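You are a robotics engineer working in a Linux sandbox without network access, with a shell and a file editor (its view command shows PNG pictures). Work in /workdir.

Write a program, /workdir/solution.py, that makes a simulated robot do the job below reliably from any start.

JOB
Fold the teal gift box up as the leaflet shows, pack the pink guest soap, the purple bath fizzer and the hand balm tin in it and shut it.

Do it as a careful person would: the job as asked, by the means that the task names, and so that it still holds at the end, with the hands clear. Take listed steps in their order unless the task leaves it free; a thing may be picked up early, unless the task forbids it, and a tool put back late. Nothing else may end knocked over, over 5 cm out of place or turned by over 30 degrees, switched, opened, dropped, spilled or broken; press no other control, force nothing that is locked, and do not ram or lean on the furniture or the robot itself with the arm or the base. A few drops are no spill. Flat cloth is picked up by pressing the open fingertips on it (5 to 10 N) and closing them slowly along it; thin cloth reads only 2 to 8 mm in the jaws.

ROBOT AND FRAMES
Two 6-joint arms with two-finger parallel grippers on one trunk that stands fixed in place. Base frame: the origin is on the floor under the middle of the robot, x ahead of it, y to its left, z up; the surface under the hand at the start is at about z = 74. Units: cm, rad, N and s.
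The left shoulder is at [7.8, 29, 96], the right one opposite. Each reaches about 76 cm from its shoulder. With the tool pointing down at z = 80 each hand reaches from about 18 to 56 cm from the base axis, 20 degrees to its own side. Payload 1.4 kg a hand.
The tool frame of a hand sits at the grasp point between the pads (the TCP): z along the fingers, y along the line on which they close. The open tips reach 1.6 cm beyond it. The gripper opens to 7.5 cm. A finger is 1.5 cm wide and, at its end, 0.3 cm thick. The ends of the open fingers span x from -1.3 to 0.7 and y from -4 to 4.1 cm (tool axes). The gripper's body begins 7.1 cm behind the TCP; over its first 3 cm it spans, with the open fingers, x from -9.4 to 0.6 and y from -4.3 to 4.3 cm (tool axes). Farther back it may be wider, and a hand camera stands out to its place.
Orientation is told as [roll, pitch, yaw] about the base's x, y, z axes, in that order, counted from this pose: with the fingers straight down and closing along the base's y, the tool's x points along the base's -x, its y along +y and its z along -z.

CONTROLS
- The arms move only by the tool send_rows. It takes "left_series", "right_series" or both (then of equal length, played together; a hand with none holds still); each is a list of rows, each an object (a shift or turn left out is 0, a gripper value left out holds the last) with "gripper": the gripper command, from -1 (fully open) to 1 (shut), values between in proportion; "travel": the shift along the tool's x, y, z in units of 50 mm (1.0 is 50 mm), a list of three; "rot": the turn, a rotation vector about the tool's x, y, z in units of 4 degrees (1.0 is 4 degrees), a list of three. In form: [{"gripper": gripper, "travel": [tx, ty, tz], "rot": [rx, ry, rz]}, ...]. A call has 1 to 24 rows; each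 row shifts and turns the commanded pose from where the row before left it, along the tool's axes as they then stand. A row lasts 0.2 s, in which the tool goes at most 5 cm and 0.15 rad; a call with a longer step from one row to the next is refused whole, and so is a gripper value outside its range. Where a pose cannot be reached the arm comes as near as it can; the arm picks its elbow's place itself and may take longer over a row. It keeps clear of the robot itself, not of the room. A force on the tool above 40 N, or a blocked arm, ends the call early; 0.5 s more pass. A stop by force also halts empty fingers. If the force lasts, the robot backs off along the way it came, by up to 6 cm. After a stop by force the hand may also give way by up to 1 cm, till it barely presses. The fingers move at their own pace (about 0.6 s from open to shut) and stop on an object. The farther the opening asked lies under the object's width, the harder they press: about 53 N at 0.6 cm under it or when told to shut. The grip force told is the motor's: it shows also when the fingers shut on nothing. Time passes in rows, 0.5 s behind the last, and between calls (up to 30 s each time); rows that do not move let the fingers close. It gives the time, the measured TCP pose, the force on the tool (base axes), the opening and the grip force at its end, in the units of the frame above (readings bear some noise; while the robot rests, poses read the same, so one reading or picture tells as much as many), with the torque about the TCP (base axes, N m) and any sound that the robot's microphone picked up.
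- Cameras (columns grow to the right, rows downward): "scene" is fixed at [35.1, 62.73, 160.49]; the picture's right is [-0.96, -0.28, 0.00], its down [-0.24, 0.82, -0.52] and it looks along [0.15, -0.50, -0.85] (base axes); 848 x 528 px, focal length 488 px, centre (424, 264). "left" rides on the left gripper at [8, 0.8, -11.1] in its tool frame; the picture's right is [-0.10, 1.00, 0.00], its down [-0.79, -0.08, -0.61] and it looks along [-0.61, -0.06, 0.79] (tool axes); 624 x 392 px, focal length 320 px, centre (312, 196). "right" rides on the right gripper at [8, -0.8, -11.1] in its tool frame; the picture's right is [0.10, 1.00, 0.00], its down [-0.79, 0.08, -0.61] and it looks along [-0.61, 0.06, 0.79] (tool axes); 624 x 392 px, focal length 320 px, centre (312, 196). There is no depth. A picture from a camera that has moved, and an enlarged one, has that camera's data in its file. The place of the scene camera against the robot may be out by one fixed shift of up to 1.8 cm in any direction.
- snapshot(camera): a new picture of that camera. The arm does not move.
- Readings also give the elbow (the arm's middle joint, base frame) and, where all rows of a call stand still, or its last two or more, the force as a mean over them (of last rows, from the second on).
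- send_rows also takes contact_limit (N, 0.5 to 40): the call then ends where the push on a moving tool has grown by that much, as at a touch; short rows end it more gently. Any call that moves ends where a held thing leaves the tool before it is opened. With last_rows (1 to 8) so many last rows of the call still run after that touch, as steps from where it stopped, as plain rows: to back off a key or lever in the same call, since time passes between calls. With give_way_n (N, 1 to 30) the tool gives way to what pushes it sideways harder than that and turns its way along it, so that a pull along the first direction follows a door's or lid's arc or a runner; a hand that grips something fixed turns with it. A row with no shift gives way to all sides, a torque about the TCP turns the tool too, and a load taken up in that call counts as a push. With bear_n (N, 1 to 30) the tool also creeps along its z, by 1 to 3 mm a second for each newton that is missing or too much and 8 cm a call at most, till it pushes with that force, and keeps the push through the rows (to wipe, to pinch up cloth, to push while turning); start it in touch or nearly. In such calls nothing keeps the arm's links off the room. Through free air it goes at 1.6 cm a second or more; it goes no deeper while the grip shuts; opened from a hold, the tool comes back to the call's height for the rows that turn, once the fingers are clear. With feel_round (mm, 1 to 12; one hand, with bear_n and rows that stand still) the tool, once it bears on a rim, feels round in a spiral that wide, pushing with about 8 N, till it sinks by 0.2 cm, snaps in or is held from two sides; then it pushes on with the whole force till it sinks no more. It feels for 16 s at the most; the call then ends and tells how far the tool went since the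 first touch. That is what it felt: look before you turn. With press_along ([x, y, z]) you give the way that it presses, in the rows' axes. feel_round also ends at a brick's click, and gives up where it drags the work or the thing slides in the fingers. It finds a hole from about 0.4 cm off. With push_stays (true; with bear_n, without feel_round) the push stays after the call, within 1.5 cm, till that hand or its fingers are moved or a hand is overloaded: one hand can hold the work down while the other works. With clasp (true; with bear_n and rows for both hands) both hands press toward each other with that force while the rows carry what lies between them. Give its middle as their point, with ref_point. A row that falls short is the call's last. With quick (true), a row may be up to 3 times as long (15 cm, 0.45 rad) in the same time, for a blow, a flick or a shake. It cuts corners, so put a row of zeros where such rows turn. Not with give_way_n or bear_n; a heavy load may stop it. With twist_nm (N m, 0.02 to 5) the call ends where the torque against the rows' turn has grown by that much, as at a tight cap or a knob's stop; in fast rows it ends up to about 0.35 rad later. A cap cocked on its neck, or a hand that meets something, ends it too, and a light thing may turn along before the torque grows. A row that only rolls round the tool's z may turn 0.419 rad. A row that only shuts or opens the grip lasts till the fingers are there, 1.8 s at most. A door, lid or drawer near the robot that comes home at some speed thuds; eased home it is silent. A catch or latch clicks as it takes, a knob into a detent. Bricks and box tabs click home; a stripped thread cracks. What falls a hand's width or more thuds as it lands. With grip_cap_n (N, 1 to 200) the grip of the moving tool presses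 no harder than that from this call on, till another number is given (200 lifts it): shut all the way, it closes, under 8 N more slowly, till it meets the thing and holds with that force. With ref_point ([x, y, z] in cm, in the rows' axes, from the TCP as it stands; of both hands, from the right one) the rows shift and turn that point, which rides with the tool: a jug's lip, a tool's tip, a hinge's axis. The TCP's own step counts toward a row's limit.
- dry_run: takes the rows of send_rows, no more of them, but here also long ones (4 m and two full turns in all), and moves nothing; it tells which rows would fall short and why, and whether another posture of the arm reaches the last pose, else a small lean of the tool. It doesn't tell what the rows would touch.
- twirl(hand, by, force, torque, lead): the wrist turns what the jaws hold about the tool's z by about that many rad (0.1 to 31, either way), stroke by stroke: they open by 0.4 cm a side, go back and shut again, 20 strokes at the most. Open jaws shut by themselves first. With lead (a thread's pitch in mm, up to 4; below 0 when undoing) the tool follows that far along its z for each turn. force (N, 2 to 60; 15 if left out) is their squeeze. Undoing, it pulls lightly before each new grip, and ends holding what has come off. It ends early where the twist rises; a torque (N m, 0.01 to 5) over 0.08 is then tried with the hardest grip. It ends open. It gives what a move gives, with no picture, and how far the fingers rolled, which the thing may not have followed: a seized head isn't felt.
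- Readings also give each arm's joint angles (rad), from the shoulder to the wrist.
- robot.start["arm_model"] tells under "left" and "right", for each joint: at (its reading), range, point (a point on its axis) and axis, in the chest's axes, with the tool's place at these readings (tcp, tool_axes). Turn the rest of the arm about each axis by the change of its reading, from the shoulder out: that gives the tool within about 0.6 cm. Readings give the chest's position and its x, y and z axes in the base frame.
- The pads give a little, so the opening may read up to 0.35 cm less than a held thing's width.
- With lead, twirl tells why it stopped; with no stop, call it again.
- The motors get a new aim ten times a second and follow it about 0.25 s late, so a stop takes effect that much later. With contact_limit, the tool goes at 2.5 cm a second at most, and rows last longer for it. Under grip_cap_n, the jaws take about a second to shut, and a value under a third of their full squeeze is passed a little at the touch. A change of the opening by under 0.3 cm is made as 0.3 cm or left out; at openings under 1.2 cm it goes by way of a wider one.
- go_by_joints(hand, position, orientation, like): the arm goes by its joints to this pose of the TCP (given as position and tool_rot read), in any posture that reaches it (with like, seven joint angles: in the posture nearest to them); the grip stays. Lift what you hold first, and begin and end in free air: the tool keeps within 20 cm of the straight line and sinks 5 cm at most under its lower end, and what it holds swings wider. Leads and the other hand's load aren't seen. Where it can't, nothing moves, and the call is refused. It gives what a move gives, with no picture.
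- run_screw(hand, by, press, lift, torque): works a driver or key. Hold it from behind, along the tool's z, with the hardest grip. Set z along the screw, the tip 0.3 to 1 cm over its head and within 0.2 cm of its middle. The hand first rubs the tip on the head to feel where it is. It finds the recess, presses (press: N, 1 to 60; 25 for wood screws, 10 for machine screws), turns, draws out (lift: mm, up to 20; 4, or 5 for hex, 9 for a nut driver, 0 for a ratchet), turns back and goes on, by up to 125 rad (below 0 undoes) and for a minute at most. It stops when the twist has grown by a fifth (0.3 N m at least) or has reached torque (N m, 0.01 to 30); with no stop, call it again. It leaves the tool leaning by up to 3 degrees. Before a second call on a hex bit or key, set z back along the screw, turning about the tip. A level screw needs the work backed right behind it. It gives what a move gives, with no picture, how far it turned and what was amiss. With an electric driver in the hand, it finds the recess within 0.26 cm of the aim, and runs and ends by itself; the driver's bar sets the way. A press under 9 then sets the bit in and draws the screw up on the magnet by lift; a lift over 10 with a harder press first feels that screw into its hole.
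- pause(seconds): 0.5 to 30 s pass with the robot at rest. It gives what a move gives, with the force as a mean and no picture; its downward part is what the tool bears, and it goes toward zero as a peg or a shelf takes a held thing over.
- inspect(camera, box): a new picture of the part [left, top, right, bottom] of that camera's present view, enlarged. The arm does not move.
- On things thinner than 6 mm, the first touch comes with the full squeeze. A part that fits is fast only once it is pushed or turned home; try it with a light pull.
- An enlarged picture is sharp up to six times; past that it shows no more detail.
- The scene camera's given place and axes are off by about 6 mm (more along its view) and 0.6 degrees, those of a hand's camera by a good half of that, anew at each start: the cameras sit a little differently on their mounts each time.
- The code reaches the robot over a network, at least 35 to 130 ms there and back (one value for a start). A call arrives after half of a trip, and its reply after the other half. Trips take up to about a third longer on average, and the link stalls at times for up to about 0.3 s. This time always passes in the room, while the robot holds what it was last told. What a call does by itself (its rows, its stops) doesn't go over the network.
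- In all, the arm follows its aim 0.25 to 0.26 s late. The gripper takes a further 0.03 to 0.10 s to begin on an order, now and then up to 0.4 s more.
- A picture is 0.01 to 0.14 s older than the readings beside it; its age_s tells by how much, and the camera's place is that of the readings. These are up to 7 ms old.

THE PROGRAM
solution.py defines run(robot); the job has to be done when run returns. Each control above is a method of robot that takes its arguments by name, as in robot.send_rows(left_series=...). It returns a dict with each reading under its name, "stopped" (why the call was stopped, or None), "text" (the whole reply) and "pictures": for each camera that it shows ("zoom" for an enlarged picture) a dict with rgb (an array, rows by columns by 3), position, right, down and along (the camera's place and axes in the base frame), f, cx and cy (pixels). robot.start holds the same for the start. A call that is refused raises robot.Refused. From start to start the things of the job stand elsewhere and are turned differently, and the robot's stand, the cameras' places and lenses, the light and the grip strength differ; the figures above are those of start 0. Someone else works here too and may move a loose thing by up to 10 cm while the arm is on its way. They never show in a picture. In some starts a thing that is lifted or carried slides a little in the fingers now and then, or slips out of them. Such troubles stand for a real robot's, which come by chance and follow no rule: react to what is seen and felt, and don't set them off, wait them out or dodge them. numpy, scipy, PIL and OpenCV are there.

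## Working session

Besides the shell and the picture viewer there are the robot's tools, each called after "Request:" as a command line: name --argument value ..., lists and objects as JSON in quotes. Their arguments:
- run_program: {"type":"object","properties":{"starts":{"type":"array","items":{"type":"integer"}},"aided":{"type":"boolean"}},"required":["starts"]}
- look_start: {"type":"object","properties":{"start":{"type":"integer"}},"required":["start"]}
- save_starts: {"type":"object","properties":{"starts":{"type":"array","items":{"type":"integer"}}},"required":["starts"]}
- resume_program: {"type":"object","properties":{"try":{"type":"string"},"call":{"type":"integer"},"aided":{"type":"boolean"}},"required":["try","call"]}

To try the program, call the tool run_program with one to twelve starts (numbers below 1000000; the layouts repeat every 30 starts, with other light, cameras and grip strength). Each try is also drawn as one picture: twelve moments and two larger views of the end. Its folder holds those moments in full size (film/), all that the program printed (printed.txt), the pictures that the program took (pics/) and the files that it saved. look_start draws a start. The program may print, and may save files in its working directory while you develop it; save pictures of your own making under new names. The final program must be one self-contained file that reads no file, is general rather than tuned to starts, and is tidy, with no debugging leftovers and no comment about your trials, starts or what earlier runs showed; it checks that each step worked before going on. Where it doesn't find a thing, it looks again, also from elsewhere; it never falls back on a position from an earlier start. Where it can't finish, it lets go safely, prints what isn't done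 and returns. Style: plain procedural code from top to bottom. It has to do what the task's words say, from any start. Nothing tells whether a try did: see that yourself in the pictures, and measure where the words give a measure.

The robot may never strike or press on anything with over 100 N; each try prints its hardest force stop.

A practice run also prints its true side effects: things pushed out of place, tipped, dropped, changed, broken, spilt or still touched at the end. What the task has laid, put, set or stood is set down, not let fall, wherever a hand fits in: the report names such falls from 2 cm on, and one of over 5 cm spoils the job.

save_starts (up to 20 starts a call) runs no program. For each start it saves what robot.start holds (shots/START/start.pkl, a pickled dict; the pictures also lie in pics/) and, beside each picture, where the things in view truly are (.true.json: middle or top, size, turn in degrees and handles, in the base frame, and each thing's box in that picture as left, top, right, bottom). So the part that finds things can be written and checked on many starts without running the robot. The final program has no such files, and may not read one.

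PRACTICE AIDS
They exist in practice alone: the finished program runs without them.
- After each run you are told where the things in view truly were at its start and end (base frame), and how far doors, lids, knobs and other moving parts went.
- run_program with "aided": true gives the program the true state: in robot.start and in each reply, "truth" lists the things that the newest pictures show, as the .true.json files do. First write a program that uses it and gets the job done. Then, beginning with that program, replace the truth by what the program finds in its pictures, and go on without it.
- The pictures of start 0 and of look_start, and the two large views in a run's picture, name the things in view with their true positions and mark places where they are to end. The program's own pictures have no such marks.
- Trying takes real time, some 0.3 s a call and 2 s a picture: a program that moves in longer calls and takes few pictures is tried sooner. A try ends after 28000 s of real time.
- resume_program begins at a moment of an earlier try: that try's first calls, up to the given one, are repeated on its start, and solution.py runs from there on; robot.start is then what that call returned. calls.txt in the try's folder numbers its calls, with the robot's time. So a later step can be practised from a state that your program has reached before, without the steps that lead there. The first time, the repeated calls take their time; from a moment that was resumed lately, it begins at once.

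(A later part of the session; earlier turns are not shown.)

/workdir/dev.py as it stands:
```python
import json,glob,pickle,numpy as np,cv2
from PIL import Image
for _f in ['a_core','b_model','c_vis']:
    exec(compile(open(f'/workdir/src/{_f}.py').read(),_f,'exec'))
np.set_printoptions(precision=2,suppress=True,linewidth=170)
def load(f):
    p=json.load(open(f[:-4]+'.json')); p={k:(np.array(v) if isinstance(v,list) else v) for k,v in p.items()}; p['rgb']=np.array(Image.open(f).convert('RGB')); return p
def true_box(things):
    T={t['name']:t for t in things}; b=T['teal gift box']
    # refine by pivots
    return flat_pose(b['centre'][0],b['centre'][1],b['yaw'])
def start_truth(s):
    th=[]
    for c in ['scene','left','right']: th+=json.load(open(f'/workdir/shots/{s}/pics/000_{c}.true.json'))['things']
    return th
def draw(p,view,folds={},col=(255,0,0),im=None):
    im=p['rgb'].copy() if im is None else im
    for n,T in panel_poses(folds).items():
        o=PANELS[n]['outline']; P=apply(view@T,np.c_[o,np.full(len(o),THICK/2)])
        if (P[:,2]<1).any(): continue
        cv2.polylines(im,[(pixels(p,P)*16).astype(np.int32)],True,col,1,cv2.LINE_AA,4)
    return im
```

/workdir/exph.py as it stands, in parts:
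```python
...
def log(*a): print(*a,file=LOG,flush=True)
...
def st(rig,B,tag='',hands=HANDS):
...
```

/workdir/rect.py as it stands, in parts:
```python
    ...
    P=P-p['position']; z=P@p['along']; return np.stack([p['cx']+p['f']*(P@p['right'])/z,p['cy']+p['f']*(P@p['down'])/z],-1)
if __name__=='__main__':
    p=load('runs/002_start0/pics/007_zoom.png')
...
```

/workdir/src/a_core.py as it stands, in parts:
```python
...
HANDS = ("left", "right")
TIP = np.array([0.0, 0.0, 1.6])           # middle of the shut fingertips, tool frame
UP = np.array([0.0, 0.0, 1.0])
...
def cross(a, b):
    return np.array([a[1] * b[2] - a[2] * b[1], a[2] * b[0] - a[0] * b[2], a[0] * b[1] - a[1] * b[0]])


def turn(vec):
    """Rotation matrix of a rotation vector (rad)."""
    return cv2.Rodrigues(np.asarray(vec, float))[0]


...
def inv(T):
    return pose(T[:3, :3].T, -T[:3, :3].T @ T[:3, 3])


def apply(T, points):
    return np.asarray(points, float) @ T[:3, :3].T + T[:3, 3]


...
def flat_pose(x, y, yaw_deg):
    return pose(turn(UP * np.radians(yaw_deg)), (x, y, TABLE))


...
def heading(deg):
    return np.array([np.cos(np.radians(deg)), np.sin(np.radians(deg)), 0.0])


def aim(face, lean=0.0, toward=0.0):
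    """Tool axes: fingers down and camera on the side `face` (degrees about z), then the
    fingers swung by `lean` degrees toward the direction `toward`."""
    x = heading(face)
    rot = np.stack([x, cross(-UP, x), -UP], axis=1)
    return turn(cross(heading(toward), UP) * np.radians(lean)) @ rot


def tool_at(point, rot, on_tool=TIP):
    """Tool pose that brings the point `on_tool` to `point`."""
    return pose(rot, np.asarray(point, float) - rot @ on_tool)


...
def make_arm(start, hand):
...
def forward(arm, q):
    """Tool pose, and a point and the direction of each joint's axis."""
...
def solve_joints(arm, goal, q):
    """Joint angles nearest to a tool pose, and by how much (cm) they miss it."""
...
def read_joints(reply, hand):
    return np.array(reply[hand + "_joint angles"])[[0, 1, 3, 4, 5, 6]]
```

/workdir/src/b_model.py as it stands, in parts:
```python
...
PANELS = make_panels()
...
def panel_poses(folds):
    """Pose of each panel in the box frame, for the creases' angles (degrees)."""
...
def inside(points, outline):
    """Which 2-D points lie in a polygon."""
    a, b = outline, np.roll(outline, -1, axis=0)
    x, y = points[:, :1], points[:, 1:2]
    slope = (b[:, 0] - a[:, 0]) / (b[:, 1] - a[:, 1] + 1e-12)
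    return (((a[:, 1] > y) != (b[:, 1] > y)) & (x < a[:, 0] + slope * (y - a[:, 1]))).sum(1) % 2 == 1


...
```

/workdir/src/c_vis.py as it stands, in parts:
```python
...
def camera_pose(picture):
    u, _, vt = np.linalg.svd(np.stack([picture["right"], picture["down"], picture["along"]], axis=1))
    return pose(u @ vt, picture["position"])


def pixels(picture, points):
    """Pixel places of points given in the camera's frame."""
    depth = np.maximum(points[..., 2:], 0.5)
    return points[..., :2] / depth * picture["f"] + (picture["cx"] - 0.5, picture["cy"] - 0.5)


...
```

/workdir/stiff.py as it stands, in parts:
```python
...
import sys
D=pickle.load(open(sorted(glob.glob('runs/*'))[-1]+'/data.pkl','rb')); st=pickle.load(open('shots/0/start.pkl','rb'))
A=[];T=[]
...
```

Request:
run_program --starts '[18]' --aided true

```text
start 18: the program ran to its end; ended at 100 s after 69 calls; force stops 0; side effects: wb box is still touched; picture: runs/012_start18/film.png
truly, at the start (base frame, cm): teal gift box middle [41.6, 11.6, 74.1], turned 17.0 degrees; pink guest soap middle [29.4, -14.4, 75.2], turned -113.0 degrees; teal gift box inside top [41.5, 11.8, 74.3], turned 17.0 degrees; purple bath fizzer middle [48.6, -14.2, 75.1], turned 37.0 degrees; hand balm tin middle [52.4, -26.2, 75.0], turned 71.0 degrees; teal gift box left side middle [29.8, 8.0, 74.1], turned to 0.0 degrees (shut 90.0, open 0.0); teal gift box left front ear middle [32.9, -2.3, 74.1], turned to -0.0 degrees (shut 90.0, open 0.0); teal gift box left back ear middle [26.7, 18.3, 74.1], turned to 0.0 degrees (shut 90.0, open 0.0); teal gift box front wall middle [44.7, 1.2, 74.1], turned to -0.0 degrees (shut 90.0, open 0.0); teal gift box back wall middle [38.4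, 22.0, 74.1], turned to -0.0 degrees (shut 90.0, open 0.0); teal gift box wall top middle [45.6, -1.6, 74.1], turned to -0.0 degrees (shut 90.0, open 0.0); teal gift box left lid wing middle [24.5, 28.9, 74.1], turned to 0.0 degrees (shut 90.0, open 0.0); teal gift box inner wall middle [46.4, -4.4, 74.1], turned to -0.0 degrees (shut 90.0, open 0.0); teal gift box lid middle [35.4, 31.8, 74.1], turned to 0.0 degrees (shut 90.0, open 0.0); teal gift box right side middle [53.3, 15.2, 74.1], turned to 0.0 degrees (shut 90.0, open 0.0); teal gift box right front ear middle [56.5, 4.9, 74.1], turned to -0.0 degrees (shut 90.0, open 0.0)
truly, at the end (base frame, cm): teal gift box middle [41.5, 11.7, 74.1], turned 17.0 degrees; pink guest soap middle [29.4, -14.4, 75.2], turned -113.0 degrees; teal gift box inside top [41.5, 11.8, 74.3], turned 17.0 degrees; purple bath fizzer middle [48.6, -14.2, 75.1], turned 37.0 degrees; hand balm tin middle [52.4, -26.2, 75.0], turned 71.0 degrees; teal gift box inner wall middle [45.8, -2.3, 79.8], turned to 1.4 degrees (shut 90.0, open 0.0); teal gift box wall top middle [45.2, -0.2, 77.8], turned to 1.4 degrees (shut 90.0, open 0.0); teal gift box back wall middle [38.4, 22.0, 74.1], turned to 0.0 degrees (shut 90.0, open 0.0); teal gift box front wall middle [44.5, 1.9, 75.9], turned to 40.5 degrees (shut 90.0, open 0.0); teal gift box left side middle [29.7, 8.1, 74.1], turned to 0.0 degrees (shut 90.0, open 0.0); teal gift box left back ear middle [26.6, 18.4, 74.1], turned to 0.0 degrees (shut 90.0, open 0.0); teal gift box left front ear middle [32.9, -2.2, 74.2], turned to -0.0 degrees (shut 90.0, open 0.0); teal gift box right side middle [53.3, 15.3, 74.2], turned to 0.0 degrees (shut 90.0, open 0.0); teal gift box right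 back ear middle [50.2, 25.5, 74.1], turned to 0.0 degrees (shut 90.0, open 0.0); teal gift box right front ear middle [56.4, 5.0, 74.2], turned to -0.0 degrees (shut 90.0, open 0.0); teal gift box lid middle [35.4, 31.9, 74.1], turned to -0.0 degrees (shut 90.0, open 0.0)
truly, parts that move: teal gift box left side turns from 90 (shut) to 0 (open) degrees: 0 at the start, 0 to 0 on the way, 0 at the end; teal gift box left front ear turns from 90 (shut) to 0 (open) degrees: -0 at the start, -0 to -0 on the way, -0 at the end; teal gift box left back ear turns from 90 (shut) to 0 (open) degrees: 0 at the start, 0 to 0 on the way, 0 at the end; teal gift box front wall turns from 90 (shut) to 0 (open) degrees: -0 at the start, -0 to 85.7 on the way, 40.5 at the end; teal gift box back wall turns from 90 (shut) to 0 (open) degrees: -0 at the start, -0 to -0 on the way, 0 at the end; teal gift box wall top turns from 90 (shut) to 0 (open) degrees: -0 at the start, -0 to 9.9 on the way, 1.4 at the end; teal gift box left lid wing turns from 90 (shut) to 0 (open) degrees: 0 at the start, 0 to 0 on the way, 0 at the end; teal gift box inner wall turns from 90 (shut) to 0 (open) degrees: -0 at the start, -0 to 8.9 on the way, 1.4 at the end
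```

```bash
cd /workdir && cat $(ls -d runs/* | tail -1)/log.txt | sed 's/box\[ 0.67 -0.28  0.1 \] 17 t0//'
```

```text
7 press L[-2.28  4.34  0.05] F[  0.9  -0.5 -17.2]  
--- 6 2 6 0.3
12 in R[ -2.11 -19.05  -0.3 ] F[ 0.   1.5 -0.5]  
13 up R[ -2.13 -19.01   0.61] F[0.5 1.9 1.3]  inner=0.9 top=1.2 front=3.2
15 wait R[ -2.12 -19.01   0.57] F[0.5 1.9 1.3]  inner=0.9 top=1.2 front=3.2
17 wait R[ -2.12 -19.01   0.57] F[0.5 1.9 1.3]  inner=0.9 top=1.2 front=3.2
18 off R[ -2.18 -20.9    0.3 ] F[0.5 0.1 0.5]  inner=0.9 top=1.2 front=0.5
--- 6 4 6 0.3
22 in R[ -1.87 -18.91  -0.25] F[ 0.2  3.3 -1. ]  inner=0.9 top=1.1 front=0.5
23 up R[ -1.91 -18.88   0.36] F[-0.2  3.8  2.3]  inner=1.0 top=1.3 front=3.4
25 wait R[ -1.87 -18.87   0.45] F[-0.2  3.8  2. ]  inner=1.2 top=1.6 front=3.6
26 wait R[ -1.87 -18.87   0.45] F[-0.2  3.8  2. ]  inner=1.2 top=1.6 front=3.6
28 off R[ -2.09 -20.95   0.08] F[0.4 0.1 0.8]  inner=1.3 top=1.3 front=0.7
--- 6 7 6 0.3
33 in R[ -2.12 -18.77  -0.28] F[ 0.1  6.1 -0.8]  inner=1.3 top=1.3 front=0.7
34 up R[ -2.1  -18.68   0.63] F[0.7 6.7 0.4]  inner=2.1 top=2.6 front=4.3
36 wait R[ -2.1  -18.68   0.61] F[0.7 6.7 0.4]  inner=2.1 top=2.6 front=4.3
38 wait R[ -2.1  -18.68   0.61] F[0.7 6.7 0.4]  inner=2.1 top=2.6 front=4.3
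40 off R[ -2.23 -20.95   0.31] F[ 0.3 -0.   1. ] box[ 0.7  -0.19  0.1 ] 17 t0 inner=1.3 top=1.2 front=0.8
--- 6 2.5 30 1.2
43 in R[ -1.95 -18.95  -0.28] F[ 0.   1.8 -0.9] box[ 0.7  -0.19  0.1 ] 17 t0 inner=1.3 top=1.2 front=0.8
45 up R[ -1.91 -17.7    4.37] F[-0.1  2.8  1.8] box[ 0.7  -0.19  0.1 ] 17 t0 inner=8.6 top=9.7 front=17.7
47 wait R[ -1.91 -17.7    4.34] F[-0.   2.8  2.1] box[ 0.7  -0.19  0.1 ] 17 t0 inner=8.6 top=9.7 front=17.7
48 wait R[ -1.91 -17.7    4.34] F[-0.   2.8  2.1] box[ 0.7  -0.19  0.1 ] 17 t0 inner=8.6 top=9.7 front=17.7
50 off R[ -2.19 -20.94   4.02] F[0.2 0.2 0.9] box[ 0.7  -0.19  0.1 ] 17 t0 inner=0.2 front=3.3
--- 6 5 30 1.2
54 in R[ -1.97 -18.8   -0.28] F[ 0.3  4.3 -0.9] box[ 0.7  -0.19  0.1 ] 17 t0 front=3.3
56 up R[ -1.93 -17.47   4.22] F[-0.3  4.7  1.1] box[ 0.7  -0.19  0.1 ] 17 t0 inner=8.9 top=9.9 front=18.5
58 wait R[ -1.92 -17.47   4.22] F[-0.3  4.7  1.1] box[ 0.7  -0.19  0.1 ] 17 t0 inner=8.9 top=9.9 front=18.5
60 wait R[ -1.92 -17.47   4.22] F[-0.3  4.7  1.1] box[ 0.7  -0.19  0.1 ] 17 t0 inner=8.9 top=9.9 front=18.5
62 off R[ -2.17 -21.08   3.97] F[0.4 0.5 0.5] box[ 0.7  -0.19  0.1 ] 17 t0 inner=0.3 front=4.8
64 under R[ -2.09 -18.12  -0.11] F[ 0.4  1.1 -0.4] box[ 0.7  -0.19  0.1 ] 17 t0 inner=0.2 front=6.3
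65 up5 R[ -2.07 -18.15   0.1 ] F[0.1 0.6 0.5] box[ 0.7  -0.19  0.1 ] 17 t0 inner=0.2 front=7.4
67 up20 R[ -2.07 -17.57   2.33] F[-0.2  0.2  1.3] box[ 0.7  -0.19  0.1 ] 17 t0 inner=3.6 top=4.3 front=15.6
68 up35 R[ -2.08 -16.62   4.33] F[-0.3  0.4  1.4] box[ 0.7  -0.19  0.1 ] 17 t0 inner=6.7 top=7.7 front=23.7
69 dn20 R[ -1.99 -17.25   3.33] F[-0.   0.6  0.3] box[ 0.7  -0.19  0.1 ] 17 t0 inner=6.1 top=6.6 front=19.2
71 dn5 R[ -2.   -17.85   1.02] F[0.1 0.8 0.1] box[ 0.7  -0.19  0.1 ] 17 t0 inner=2.5 top=2.7 front=10.9
72 up5 R[ -2.   -17.85   1.03] F[ 0.1  0.9 -0.1] box[ 0.7  -0.19  0.1 ] 17 t0 inner=2.5 top=2.7 front=10.9
73 up20 R[ -2.12 -17.42   2.38] F[-0.1 -0.   1.8] box[ 0.7  -0.19  0.1 ] 17 t0 inner=3.1 top=3.7 front=17.0
74 up35 R[ -2.09 -16.48   4.32] F[-0.6 -0.1  2.1] box[ 0.7  -0.19  0.1 ] 17 t0 inner=6.2 top=7.2 front=25.0
76 up50 R[ -2.05 -15.07   6.14] F[-0.2  0.8  1.5] box[ 0.7  -0.19  0.1 ] 17 t0 inner=6.7 top=7.7 front=36.6
77 up65 R[ -1.98 -13.22   7.64] F[-0.   1.4  1.2] box[ 0.7  -0.19  0.1 ] 17 t0 inner=6.7 top=7.7 front=50.7
78 dn50 R[ -1.92 -14.55   7.08] F[0.2 0.8 1.2] box[ 0.7  -0.19  0.1 ] 17 t0 inner=5.0 top=5.6 front=45.1
80 dn35 R[ -1.92 -16.14   5.5 ] F[-0.1  0.6  0.5] box[ 0.7  -0.19  0.1 ] 17 t0 inner=3.8 top=4.1 front=34.6
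81 dn20 R[ -2.02 -17.22   3.43] F[0.  0.6 0.4] box[ 0.7  -0.19  0.1 ] 17 t0 inner=1.9 top=1.9 front=24.9
82 dn5 R[ -1.87 -17.71   1.01] F[0.2 0.6 0. ] box[ 0.7  -0.19  0.1 ] 17 t0 inner=0.7 top=0.6 front=19.1
83 up5 R[ -1.88 -17.7    1.03] F[ 0.2  0.8 -0.1] box[ 0.7  -0.19  0.1 ] 17 t0 inner=0.7 top=0.6 front=19.1
84 up20 R[ -2.13 -17.45   2.55] F[0.  0.  1.6] box[ 0.7  -0.19  0.1 ] 17 t0 inner=0.7 top=0.6 front=20.3
86 up35 R[ -2.09 -16.38   4.61] F[-0.1  0.1  1.4] box[ 0.7  -0.19  0.1 ] 17 t0 inner=1.5 top=1.9 front=31.6
87 up50 R[ -2.09 -14.76   6.57] F[-0.1  0.2  1. ] box[ 0.7  -0.19  0.1 ] 17 t0 inner=3.6 top=4.3 front=42.3
89 up65 R[ -2.04 -13.03   7.77] F[0.2 1.3 0.9] box[ 0.7  -0.19  0.1 ] 17 t0 inner=4.2 top=5.2 front=54.2
90 up80 R[ -2.06 -10.65   8.75] F[0.4 1.5 0.7] box[ 0.7  -0.19  0.1 ] 17 t0 inner=4.2 top=5.3 front=70.4
91 up95 R[-2.07 -8.17  9.16] F[ 0.4  1.9 -0.1] box[ 0.7  -0.19  0.1 ] 17 t0 inner=4.2 top=5.3 front=85.7
93 dn80 R[ -2.01 -10.16   8.79] F[0.3 0.4 1.4] box[ 0.7  -0.19  0.1 ] 17 t0 inner=4.0 top=4.5 front=75.5
94 dn65 R[ -2.08 -12.37   8.03] F[0.2 0.1 1.5] box[ 0.7  -0.19  0.1 ] 17 t0 inner=3.0 top=3.3 front=61.5
96 dn50 R[ -2.   -14.31   7.3 ] F[0.3 0.4 0.4] box[ 0.7  -0.19  0.1 ] 17 t0 inner=2.2 top=2.3 front=50.4
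97 dn35 R[ -1.93 -15.97   5.75] F[ 0.2  0.5 -0.3] box[ 0.7  -0.19  0.1 ] 17 t0 inner=1.4 top=1.4 front=40.5
98 dn20 R[ -1.95 -17.     3.46] F[0.3 0.3 0.3] box[ 0.7  -0.19  0.1 ] 17 t0 inner=1.4 top=1.4 front=40.5
100 dn5 R[ -1.85 -17.53   1.14] F[ 0.2  0.5 -0. ] box[ 0.7  -0.19  0.1 ] 17 t0 inner=1.4 top=1.4 front=40.5
```

```bash
cd /workdir && cat > design.py <<'EOF'
from dev import *
from scipy.spatial import cKDTree
START=pickle.load(open('shots/0/start.pkl','rb'))
ARM={h:make_arm(START,h) for h in HANDS}
Q0={h:read_joints(START,h) for h in HANDS}
def hand_cloud(w):
    pts=[]
    for z in np.arange(1.6,-7.2,-0.6):
        xlo=np.interp(-z,[-1.6,3.2,4.5,5.5,8],[-0.5,-5,-8,-9.4,-9.4])
        t=np.interp(-z,[-1.6,1.5,5.6,7],[0.2,0.7,2.4,4.3])
        for x in np.linspace(xlo,0.6,max(2,int((0.6-xlo)/0.8))):
            for s in (1,-1):
                pts.append((x,s*min(4.5,max(t,w/2+min(t,0.9))),z)); pts.append((x,s*w/2,z))
    for z in (-7.1,-8.6,-10.1):
        for x in np.linspace(-9.4,0.6,9):
            for y in np.linspace(-4.3,4.3,7): pts.append((x,y,z))
    for z in np.arange(-10,-24,-1.5):
        for a in np.arange(0,6.28,0.5): pts.append((-4.4+3.3*np.cos(a),3.3*np.sin(a),z))
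    for x in (6.5,8,9.7):
        for y in (-2.1,0,2.1):
            for z in (-10.3,-12,-13.8): pts.append((x,y,z))
    for x in np.arange(0,7,1.2):
        for y in (-1.5,1.5): pts.append((x,y,-13.5))
    return np.array(pts)
CL={}
def cloud(h,T,w):
    if w not in CL: CL[w]=hand_cloud(w)
    return apply(T,CL[w])
def ik(h,T):
    q,miss=solve_joints(ARM[h],T,Q0[h])
    if miss>0.05:
        az=np.arctan2(T[1,3]-ARM[h]['point'][0][1],T[0,3]-6)
        for roll in (-1.5,0,1.5):
            q1=Q0[h].copy(); q1[5]=roll
            q2,m2=solve_joints(ARM[h],T,q1)
            if m2<miss: q,miss=q2,m2
    r=ARM[h]['range']; marg=np.minimum(q-r[:,0],r[:,1]-q)
    return q,miss,marg
def stretch(h,q):
    _,p,a=forward(ARM[h],q)
    return np.linalg.norm(np.cross(p[3]-p[1],a[1]))
def report(h,T,tag=''):
    q,miss,marg=ik(h,T)
    return f"{tag} {h[0]} miss{miss:.1f} marg{marg.min():.2f}(j{marg.argmin()}) str{stretch(h,q):.1f} q{q}"
def gap(Tl,wl,Tr,wr):
    return cKDTree(cloud('left',Tl,wl)).query(cloud('right',Tr,wr))[0].min()
def box_cloud(B,folds,names=None):
    pts=[]
    for n,T in panel_poses(folds).items():
        if names and n not in names: continue
        o=PANELS[n]['outline']; lo,hi=o.min(0),o.max(0)
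        g=np.array([(a,b) for a in np.arange(lo[0]+.01,hi[0],.5) for b in np.arange(lo[1]+.01,hi[1],.5)])
        g=g[inside(g,o)]; pts.append(apply(B@T,np.c_[g,np.full(len(g),.13)]))
    return np.vstack(pts)
if __name__=='__main__':
    for h in HANDS:
        print(ARM[h]['range'].T); T,p,a=forward(ARM[h],Q0[h]); print(Q0[h]); print(apply(inv(T),p)); print(p)
    print(np.linalg.norm(np.cross(p[2]-p[1],a[1])),np.linalg.norm(np.cross(p[3]-p[2],a[1])))
    for y in (0,4,8):
        for f in (180,200,270):
            print(report('right',tool_at((40,y,74.3),aim(f)),f'hold {y} {f}'))
    for x,y in ((55.7,10),(55.7,15),(53.7,15),(24.3,12),(22,12)):
        s=1 if x>40 else -1
        for f,l2 in ((90,0),(90,20),(90,35),(270,0),(270,20)):
            R=turn(np.array([-1.,0,0])*np.radians(l2))@aim(f,8,180 if s>0 else 0)
            tip=np.array([0,2*np.sign(R[0,1]*s),1.6])
            T=tool_at((x,y,74),R,tip); c=cloud('left',T,4)
            print(report('left',T,f'side {x},{y} f{f} l{l2}'),'minx',c[:,0].min().round(1))
EOF
python3 design.py
python3 - <<'EOF'
import sys; sys.path.insert(0,'/workdir')
from dev import *
for s in range(20):
    T={t['name']:t for t in start_truth(s)}
    b=T['teal gift box']
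    print(s,b['centre'][:2],b['yaw'],[ (n.split()[-1],T[n]['centre'][:2]) for n in ('pink guest soap','purple bath fizzer','hand balm tin') if n in T])
EOF
```

```text
[[-2.58 -1.54  0.03 -1.54  0.03 -2.06]
 [ 3.02  2.06  3.05  1.54  3.11  2.06]]
[0.5  0.2  1.49 1.45 1.58 0.5 ]
[[ 24.25  15.35   8.86]
 [ 22.47  14.41   4.78]
 [ 17.62  11.94 -21.05]
 [ -4.41   0.04 -24.03]
 [ -7.87  -1.88 -16.63]
 [ -4.39   0.   -13.1 ]]
[[  6.01  29.98  91.9 ]
 [  7.77  29.03  95.99]
 [ 12.47  26.48 121.84]
 [ 34.48  14.56 124.91]
 [ 37.98  12.67 117.52]
 [ 34.53  14.56 113.98]]
[[-2.58 -1.54  0.03 -1.54  0.03 -2.06]
 [ 3.02  2.06  3.05  1.54  3.11  2.06]]
[0.5  0.2  1.6  1.33 1.57 0.5 ]
[[ 24.27 -15.82   5.97]
 [ 22.49 -14.82   1.9 ]
 [ 17.74 -12.08 -23.93]
 [ -4.38   0.04 -24.04]
 [ -7.87   1.9  -16.63]
 [ -4.4    0.   -13.11]]
[[  5.99 -30.02  91.9 ]
 [  7.75 -29.06  95.99]
 [ 12.4  -26.53 121.86]
 [ 34.55 -14.46 122.16]
 [ 38.07 -12.55 114.78]
 [ 34.61 -14.41 111.23]]
26.400759415713086 25.222018550542316
hold 0 180 r miss0.0 marg0.56(j3) str46.9 q[0.66 1.07 1.1  0.97 1.57 0.66]
hold 0 200 r miss0.0 marg0.53(j3) str47.6 q[0.69 1.1  1.03 1.01 1.57 0.34]
hold 0 270 r miss0.0 marg0.58(j3) str46.5 q[ 0.79  1.05  1.13  0.96  1.57 -0.78]
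hold 4 180 r miss0.0 marg0.42(j3) str49.5 q[0.73 1.21 0.82 1.11 1.57 0.72]
hold 4 200 r miss0.0 marg0.36(j3) str50.3 q[0.75 1.27 0.7  1.17 1.57 0.4 ]
hold 4 270 r miss0.0 marg0.42(j3) str49.5 q[ 0.85  1.21  0.82  1.11  1.57 -0.72]
hold 8 180 r miss0.4 marg0.19(j3) str51.6 q[0.78 1.45 0.33 1.35 1.57 0.78]
hold 8 200 r miss1.3 marg0.26(j3) str51.3 q[0.8  1.39 0.46 1.28 1.57 0.46]
hold 8 270 r miss0.8 marg0.23(j3) str51.4 q[ 0.9   1.41  0.41  1.31  1.57 -0.68]
side 55.7,10 f90 l0 l miss1.9 marg0.20(j3) str51.3 q[ 0.45  1.39  0.46  1.33  1.51 -1.13] minx 50.7
side 55.7,10 f90 l20 l miss0.0 marg0.14(j3) str51.6 q[ 0.34  1.46  0.3   1.4   1.2  -1.26] minx 50.7
side 55.7,10 f90 l35 l miss0.0 marg0.42(j3) str49.9 q[ 0.25  1.26  0.75  1.12  0.95 -1.36] minx 50.7
side 55.7,10 f270 l0 l miss0.6 marg0.03(j3) str51.6 q[0.3  1.49 0.25 1.51 1.53 1.87] minx 50.7
side 55.7,10 f270 l20 l miss0.0 marg0.34(j5) str49.7 q[0.19 1.28 0.78 1.15 1.2  1.72] minx 50.7
side 55.7,15 f90 l0 l miss1.1 marg0.03(j2) str51.4 q[ 0.37  1.59  0.06  1.51  1.52 -1.21] minx 50.7
side 55.7,15 f90 l20 l miss0.0 marg0.29(j3) str50.4 q[ 0.25  1.28  0.67  1.25  1.2  -1.36] minx 50.7
side 55.7,15 f90 l35 l miss0.0 marg0.39(j3) str49.4 q[ 0.16  1.22  0.83  1.15  0.95 -1.47] minx 50.7
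side 55.7,15 f270 l0 l miss0.0 marg0.21(j3) str50.5 q[0.21 1.29 0.66 1.32 1.54 1.78] minx 50.7
side 55.7,15 f270 l20 l miss0.0 marg0.38(j3) str49.3 q[0.09 1.26 0.84 1.16 1.21 1.62] minx 50.7
side 53.7,15 f90 l0 l miss0.0 marg0.15(j3) str51.1 q[ 0.38  1.36  0.53  1.38  1.52 -1.19] minx 48.7
side 53.7,15 f90 l20 l miss0.0 marg0.43(j3) str48.5 q[ 0.26  1.14  0.94  1.11  1.2  -1.34] minx 48.7
side 53.7,15 f90 l35 l miss0.0 marg0.51(j3) str47.4 q[ 0.17  1.11  1.05  1.03  0.95 -1.47] minx 48.7
side 53.7,15 f270 l0 l miss0.0 marg0.27(j5) str48.5 q[0.22 1.16 0.94 1.19 1.54 1.78] minx 48.7
side 53.7,15 f270 l20 l miss0.0 marg0.44(j5) str47.3 q[0.09 1.15 1.06 1.05 1.21 1.62] minx 48.7
side 24.3,12 f90 l0 l miss0.0 marg0.74(j2) str26.2 q[ 0.9   0.43  2.32  0.31  1.68 -0.68] minx 19.6
side 24.3,12 f90 l20 l miss0.0 marg0.45(j2) str19.7 q[ 0.73  0.26  2.6  -0.06  1.41 -0.79] minx 19.6
side 24.3,12 f90 l35 l miss0.0 marg0.29(j2) str15.7 q[ 0.56  0.24  2.77 -0.35  1.15 -0.87] minx 19.6
side 24.3,12 f270 l0 l miss2.9 marg0.03(j5) str19.8 q[0.65 0.26 2.59 0.17 1.65 2.03] minx 19.5
side 24.3,12 f270 l20 l miss0.1 marg0.03(j5) str15.3 q[ 0.4   0.32  2.78 -0.23  1.31  2.03] minx 19.5
side 22,12 f90 l0 l miss0.0 marg0.68(j2) str24.9 q[ 0.97  0.39  2.38  0.29  1.69 -0.61] minx 17.3
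side 22,12 f90 l20 l miss0.0 marg0.38(j2) str18.0 q[ 0.8   0.21  2.67 -0.09  1.43 -0.72] minx 17.3
side 22,12 f90 l35 l miss0.0 marg0.20(j2) str13.6 q[ 0.62  0.2   2.85 -0.41  1.18 -0.8 ] minx 17.3
side 22,12 f270 l0 l miss3.9 marg0.03(j5) str18.1 q[0.72 0.21 2.67 0.16 1.66 2.03] minx 17.2
side 22,12 f270 l20 l miss0.9 marg0.03(j5) str13.1 q[ 0.46  0.28  2.87 -0.29  1.33  2.03] minx 17.2
0 [43.5, 18.0] -11.0 [('soap', [41.5, -5.8]), ('fizzer', [43.3, -21.9]), ('tin', [57.3, -14.0])]
1 [54.2, 24.8] 31.0 [('soap', [62.9, -3.1]), ('fizzer', [51.6, -2.7]), ('tin', [66.6, -12.1])]
2 [38.1, 13.1] -27.0 [('soap', [52.1, -16.4]), ('fizzer', [35.2, -14.7]), ('tin', [55.1, -6.9])]
3 [48.8, 18.4] 22.0 [('soap', [57.4, -26.8]), ('fizzer', [56.6, -13.9]), ('tin', [66.9, -18.8])]
4 [44.8, 10.0] 21.0 [('soap', [28.5, -8.1]), ('fizzer', [62.3, -15.3]), ('tin', [44.8, -24.2])]
5 [40.3, 14.0] -25.0 [('soap', [27.7, -12.7]), ('fizzer', [46.4, -19.9]), ('tin', [51.9, -7.7])]
6 [41.8, 10.7] 22.0 [('soap', [35.2, -20.5]), ('fizzer', [34.1, -35.7]), ('tin', [60.3, -18.3])]
7 [38.5, 31.3] -35.0 [('soap', [36.0, -3.5]), ('fizzer', [45.2, 2.2]), ('tin', [54.6, -18.2])]
8 [53.0, 31.0] 126.0 [('soap', [57.4, -9.9]), ('fizzer', [33.7, -15.8]), ('tin', [51.2, -17.9])]
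9 [48.1, 11.8] 18.0 [('soap', [27.8, -25.7]), ('fizzer', [37.7, -14.0]), ('tin', [62.2, -19.1])]
10 [40.6, 21.3] 10.0 [('soap', [43.9, -3.6]), ('fizzer', [33.0, -14.0]), ('tin', [49.2, -19.0])]
11 [52.6, 13.5] 10.0 [('soap', [30.8, -21.1]), ('fizzer', [42.1, -9.0]), ('tin', [39.8, -30.5])]
12 [46.6, 1.7] 16.0 [('soap', [33.2, -24.7]), ('fizzer', [53.7, -24.5]), ('tin', [66.7, -18.0])]
13 [42.8, 32.4] 39.0 [('soap', [40.3, -8.1]), ('fizzer', [63.1, -13.6]), ('tin', [28.6, 9.5])]
14 [50.8, 25.0] -18.0 [('soap', [44.7, -12.1]), ('fizzer', [58.6, -16.3]), ('tin', [40.3, -24.5])]
15 [49.4, 32.4] 151.0 [('soap', [51.5, -7.3]), ('fizzer', [55.6, -17.1]), ('tin', [67.4, 4.8])]
16 [44.9, 20.9] 16.0 [('soap', [25.9, -15.4]), ('fizzer', [47.8, -22.4]), ('tin', [46.6, -5.8])]
17 [45.2, 3.5] 33.0 [('soap', [30.5, -16.9]), ('fizzer', [30.9, -26.8]), ('tin', [64.7, -18.5])]
18 [41.6, 11.6] 17.0 [('soap', [29.4, -14.4]), ('fizzer', [48.6, -14.2]), ('tin', [52.4, -26.2])]
19 [44.6, 3.5] 31.0 [('soap', [63.0, -29.8]), ('fizzer', [37.5, -24.0]), ('tin', [50.2, -27.7])]
```

```bash
cd /workdir && cat > rect2.py <<'EOF'
from dev import *
import sys
def rect(p,x0=10,x1=85,y0=-60,y1=70,k=3.2):
    X,Y=np.meshgrid(np.arange(x1,x0,-1/k),np.arange(y1,y0,-1/k),indexing='ij')
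    P=np.stack([X,Y,np.full_like(X,74)],-1)
    uv=pixels(p,apply(inv(camera_pose(p)),P)).astype(np.float32)
    im=cv2.remap(p['rgb'],uv[...,0],uv[...,1],cv2.INTER_LINEAR)
    for x in range(20,81,10):
        r=int((x1-x)*k); im[r,::4]=(255,0,0); cv2.putText(im,str(x),(0,r),0,.35,(255,255,0),1)
    for y in range(-40,61,20):
        c=int((y1-y)*k); im[::4,c]=(255,0,0); cv2.putText(im,str(y),(c,10),0,.35,(255,255,0),1)
    return im
if __name__=='__main__':
    ims=[]
    for s in range(20):
        im=rect(load(f'shots/{s}/pics/000_scene.png')); cv2.putText(im,str(s),(20,30),0,.7,(0,255,0),2); ims.append(im)
    Image.fromarray(np.vstack([np.hstack(ims[i:i+4]) for i in range(0,20,4)])).save('a.png')
EOF
python3 rect2.py
```

```text
(no output)
```

View /workdir/a.png

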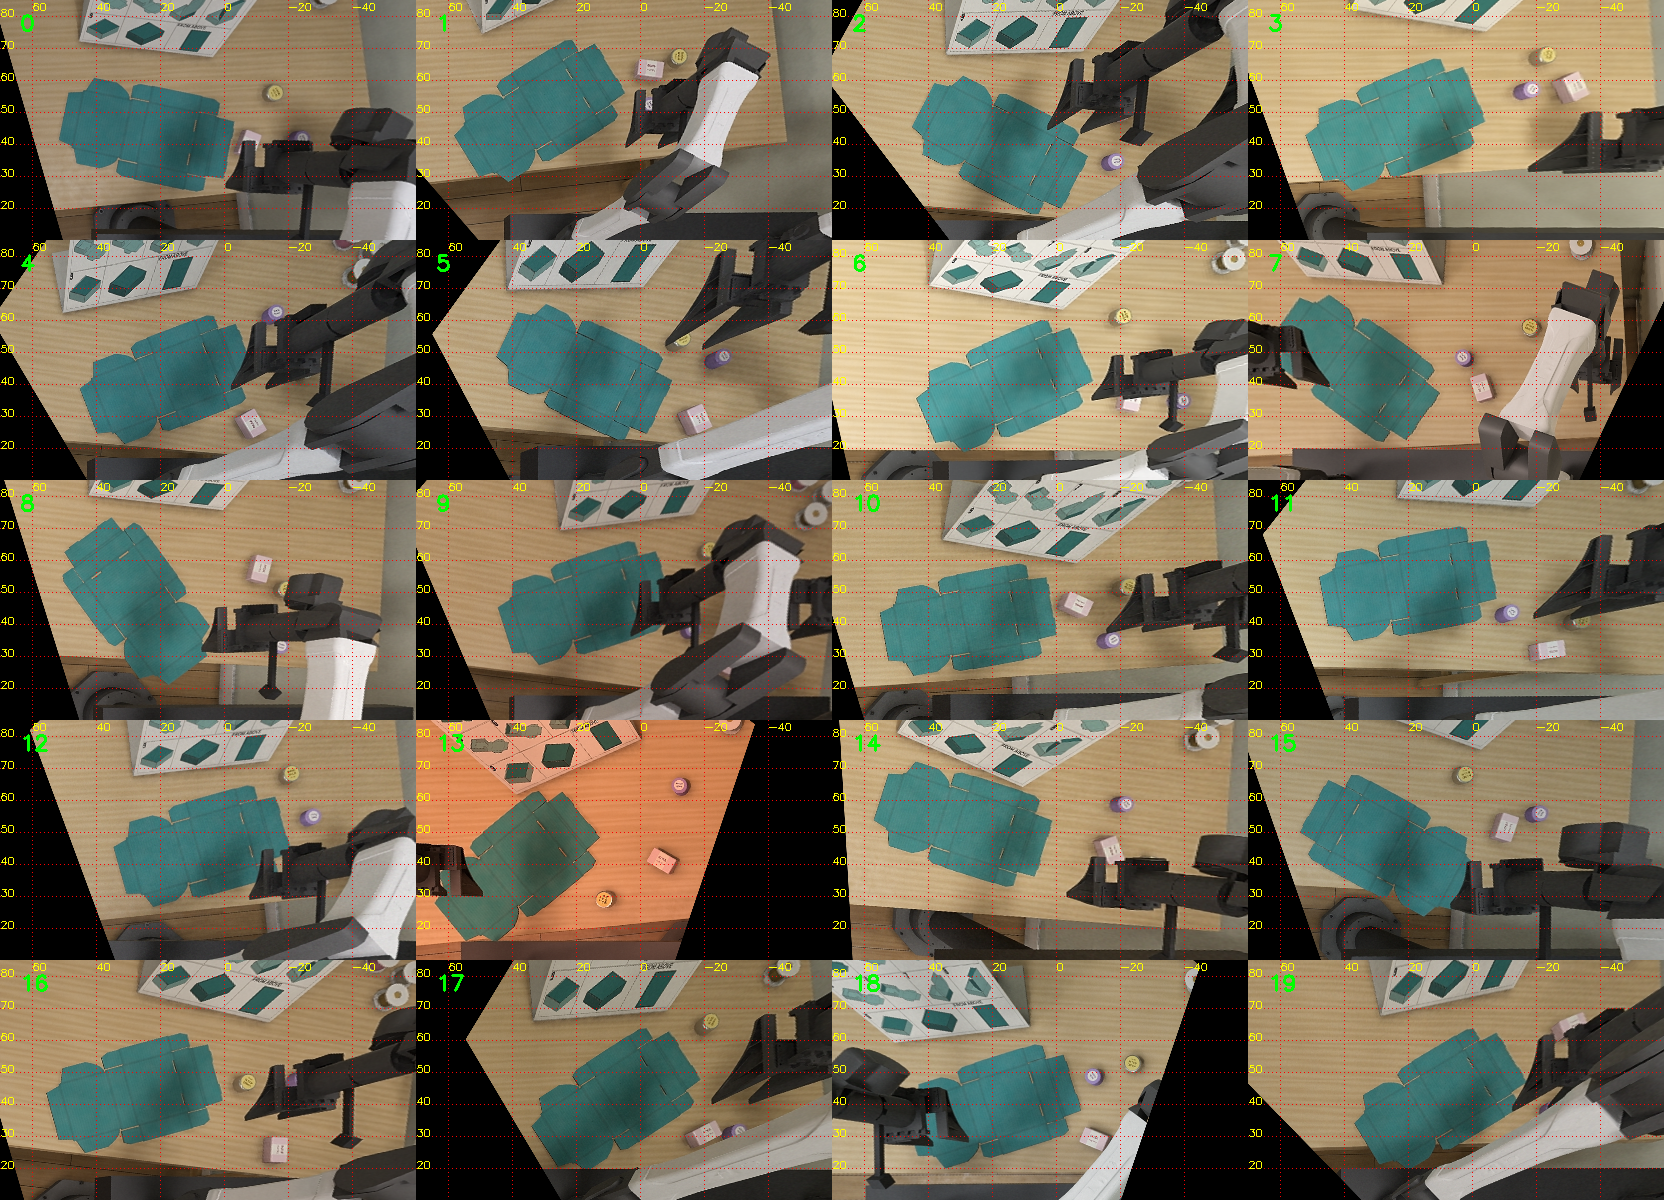

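```bash
cd /workdir && cat > d2.py <<'EOF'
from design import *
def swing(R,lean,toward): return turn(cross(heading(toward),UP)*np.radians(lean))@R
def ops():
    holdR=('right',6,aim(180,20,0),np.array([.55,0,1.6]),[(0,-4.3,.3)])
    holdL=('left',6,aim(180,20,0),np.array([.55,0,1.6]),[(0,4.3,.3)])
    o={'holdR':(holdR,None),'holdL':(holdL,None)}
    for s,n in ((1,'far'),(-1,'near')):
        R=swing(aim(90,35,270),8,90+90*s)
        o[n]=(('left',4,R,np.array([.55,2*np.sign(R[0,1]*s),1.6]),[(s*15.8,4,0),(s*10,4,4.2),(s*6,4,2.8)]),holdR)
        R=swing(aim(180,20,0),25,270)
        o[n+'be']=(('left',0,R,TIP,[(s*11.5,12.5,2.5),(s*5,8,2.5),(s*6.5,4.5,2.5)]),holdR)
        R=swing(aim(180,20,0),25,90)
        o[n+'fe']=(('right',0,R,TIP,[(s*11.5,-12.5,2.5),(s*5,-8,2.5),(s*6.5,-4.5,2.5)]),holdL)
    R=swing(aim(180,20,0),8,90)
    o['front']=(('right',4,R,np.array([.55,-2,1.6]),[(0,-20.3,0),(0,-8.5,10)]),holdL)
    o['pinch']=(('right',4,aim(180,20,0),TIP,[(0,-7.8,2)]),holdL)
    return o
for x0,y0,yaw in ((40,10,0),(39,8,20),(45,8,20),(45,8,30),(45,12,15),(45,5,0)):
    B=flat_pose(x0,y0,yaw); print('--',x0,y0,yaw); s=''
    for n,(op,hold) in ops().items():
        h,w,R,tip,pts=op; ms=[];st=[];gp=[99];mx=[];mi=[]
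        for p in pts:
            T=B@tool_at(p,R,tip); q,miss,marg=ik(h,T); ms.append(marg.min()); st.append(stretch(h,q)); mi.append(miss)
            mx.append(cloud(h,T,w)[:,0].min())
            if hold:
                Th=B@tool_at(hold[4][0],hold[2],hold[3])
                gp.append(gap(T,w,Th,hold[1]))
        s+=f"{n}: m{min(ms):.2f} s{max(st):.0f} g{min(gp):.1f} x{min(mx):.0f}{' MISS' if max(mi)>.1 else ''} | "
    print(s)
EOF
python3 d2.py
```

```text
-- 40 10 0
holdR: m0.89 s45 g99.0 x26 | holdL: m1.01 s32 g99.0 x26 | far: m0.44 s49 g0.5 x41 | farbe: m1.03 s39 g4.0 x31 | farfe: m1.18 s42 g4.0 x31 | near: m0.27 s25 g1.4 x20 | nearbe: m0.31 s22 g5.2 x14 | nearfe: m0.58 s32 g5.2 x14 | front: m0.84 s43 g4.3 x26 | pinch: m0.96 s42 g3.5 x26 | 
-- 39 8 20
holdR: m1.03 s43 g99.0 x27 | holdL: m1.01 s32 g99.0 x24 | far: m0.94 s42 g0.5 x35 | farbe: m0.70 s30 g4.0 x25 | farfe: m0.87 s49 g4.0 x34 | near: m0.32 s22 g1.4 x15 | nearbe: m0.06 s19 g5.2 x8 | nearfe: m0.72 s33 g5.2 x20 | front: m0.86 s43 g4.3 x28 | pinch: m1.06 s41 g3.5 x27 | 
-- 45 8 20
holdR: m0.87 s47 g99.0 x33 | holdL: m1.13 s37 g99.0 x30 | far: m0.73 s48 g0.5 x41 | farbe: m0.98 s36 g4.0 x31 | farfe: m0.54 s51 g4.0 x40 MISS | near: m0.50 s27 g1.4 x21 | nearbe: m0.27 s24 g5.2 x14 | nearfe: m0.98 s38 g5.2 x26 | front: m0.71 s47 g4.3 x34 | pinch: m0.91 s46 g3.5 x33 | 
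-- 45 8 30
holdR: m0.87 s48 g99.0 x34 | holdL: m1.07 s37 g99.0 x30 | far: m0.97 s44 g0.5 x37 | farbe: m0.85 s32 g4.0 x30 | farfe: m0.16 s52 g4.0 x42 MISS | near: m0.58 s27 g1.4 x20 | nearbe: m0.26 s24 g5.2 x13 | nearfe: m1.07 s41 g5.2 x30 | front: m0.62 s49 g4.3 x36 | pinch: m0.88 s47 g3.5 x35 | 
-- 45 12 15
holdR: m0.71 s50 g99.0 x32 | holdL: m1.17 s35 g99.0 x30 | far: m0.53 s50 g0.5 x43 | farbe: m1.04 s38 g4.0 x32 | farfe: m0.49 s51 g4.0 x39 MISS | near: m0.39 s27 g1.4 x22 | nearbe: m0.29 s23 g5.2 x15 | nearfe: m0.97 s39 g5.2 x24 | front: m0.63 s49 g4.3 x33 | pinch: m0.80 s48 g3.5 x33 | 
-- 45 5 0
holdR: m0.92 s45 g99.0 x31 | holdL: m1.15 s39 g99.0 x31 | far: m0.35 s51 g0.5 x46 MISS | farbe: m1.10 s44 g4.0 x36 | farfe: m1.06 s45 g4.0 x36 | near: m0.54 s31 g1.4 x25 | nearbe: m0.51 s28 g5.2 x19 | nearfe: m0.63 s32 g5.2 x19 | front: m0.84 s43 g4.3 x31 | pinch: m0.98 s42 g3.5 x31 | 
```

```bash
cd /workdir && cat > d3.py <<'EOF'
from design import *
import sys
from scipy.optimize import differential_evolution
def swing(R,lean,toward): return turn(cross(heading(toward),UP)*np.radians(lean))@R
def lowtip(R,y=0): return np.array([-.55*np.sign(R[2,0]),y,1.6])
def reach(h,T):
    q,miss,marg=ik(h,T)
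    return min((50.5-stretch(h,q))/1.0+1, (marg.min()-0.1)*12)-3*miss
I=np.eye(4)
CC={}
def bc(f):
    k=tuple(sorted(f.items()))
    if k not in CC:
        c=box_cloud(I,f); c=c[c[:,2]>.6]; CC[k]=cKDTree(c) if len(c) else None
    return CC[k]
def clear(c,f):
    t=bc(f)
    return 9 if t is None else t.query(c,distance_upper_bound=9)[0].min()
def score(B_list,hold,work,states,show=False):
    hh,wh,Th=hold; h,w,Ts=work
    ch=cloud(hh,Th,wh); tr=cKDTree(ch)
    cs=[cloud(h,T,w) for T in Ts]
    g=min(tr.query(c[::2],distance_upper_bound=12)[0].min() for c in cs)-1.5
    cb=min(clear(ch,f) for f in states)*1.7
    low=min(c[cloud(h,I,w)[:,2]<-3][:,2].min() for c in cs+[])
    low=min(low,ch[cloud(hh,I,wh)[:,2]<-3][:,2].min())
    r=min(min(reach(hh,B@Th),*[reach(h,B@T) for T in Ts]) for B in B_list)
    px=min(apply(B_list[0],c)[:,0].min() for c in cs+[ch])-18
    if show: print(f'gap {g+1.5:.1f} box {cb/1.7:.1f} low {low:.1f} reach {r:.1f} plat {px+18:.1f}')
    v=np.minimum(np.array([g,cb,low,r,px]),6)
    return np.log(np.exp(-v*1.5).sum())/1.5
def side(s,hand,face,other):
    def f(p,show=False):
        y0,yaw,hu,hv,hface,hl,fv,fl=p
        Rh=aim(hface,hl,hface+180); Th=tool_at((hu,hv,.3),Rh,lowtip(Rh))
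        R=swing(aim(face,fl,face+180),8,90+90*s); tip=lowtip(R,2*np.sign(R[0,1]*s))
        Ts=[tool_at(q,R,tip) for q in [(s*15.8,fv,0),(s*6,fv,2.8)]]
        n='side'+'+-'[s<0]; m='side'+'-+'[s<0]
        states=[{n:a,m:other} for a in (90,115,140)]
        sc=score([flat_pose(x,y0,yaw) for x in (40,44)],('left' if hand=='right' else 'right',5,Th),(hand,4,Ts),states,show)
        return sc+max(0,abs(fv-hv)-8)*.5+.01*abs(yaw)+.02*abs(y0-10)
    return f
if __name__=='__main__':
    s,hand,face,other=int(sys.argv[1]),sys.argv[2],int(sys.argv[3]),int(sys.argv[4])
    f=side(s,hand,face,other)
    r=differential_evolution(f,[(0,14),(-15,25),(-6.5,6.5),(-4.5,4.5),(100,300) if hand=='left' else (60,260),(-20,38),(-6,6),(-20,42)],popsize=6,maxiter=45,seed=1,polish=False)
    print(sys.argv[1:],r.x,round(r.fun,2)); f(r.x,True)
EOF
time (for a in "1 left 90 0" "1 left 270 0" "1 left 90 90" "1 left 270 90"; do python3 d3.py $a; done > o1.txt &
for a in "-1 left 90 0" "-1 left 90 90" "-1 right 270 0" "-1 right 270 90"; do python3 d3.py $a; done > o2.txt; wait); cat o1.txt o2.txt
```

```text
['1', 'left', '90', '0'] [ 10.05  22.64  -6.48  -2.83 211.36  37.27   4.94  31.42] -3.38
gap 6.2 box inf low 3.9 reach 5.2 plat 23.7
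['1', 'left', '270', '0'] [ 13.7   11.52  -6.28  -1.99 220.51  22.68   5.98 -18.71] -1.76
gap 5.6 box 8.1 low 3.0 reach 2.2 plat 23.7
['1', 'left', '90', '90'] [  6.02  17.6   -4.01  -2.89 114.85 -14.94   5.1   38.35] -2.78
gap 5.3 box 2.5 low 3.6 reach 4.8 plat 30.9
['1', 'left', '270', '90'] [ 13.88  11.68  -2.6   -2.31 200.41  36.03   5.66 -19.72] -1.63
gap 5.2 box 2.0 low 2.9 reach 2.2 plat 22.9
['-1', 'left', '90', '0'] [  4.95 -14.79   6.36  -1.93 233.77  24.58   5.94  38.49] -2.71
gap 5.9 box 4.7 low 3.6 reach 4.3 plat 21.7
['-1', 'left', '90', '90'] [  8.61 -14.26   4.06  -3.47 231.    30.98   4.54  39.64] -1.91
gap 4.2 box 1.8 low 3.3 reach 4.0 plat 21.3
['-1', 'right', '270', '0'] [ 10.    24.36   6.49   2.39 122.25   7.22  -5.53  35.23] -3.17
gap 5.9 box 9.0 low 3.7 reach 6.1 plat 22.9
['-1', 'right', '270', '90'] [  9.75  21.56   4.21   3.53 130.1   32.53  -4.48  39.78] -2.02
gap 4.3 box 1.8 low 3.2 reach 8.2 plat 22.4
real	5m2.943s
user	7m0.443s
sys	0m0.436s
```

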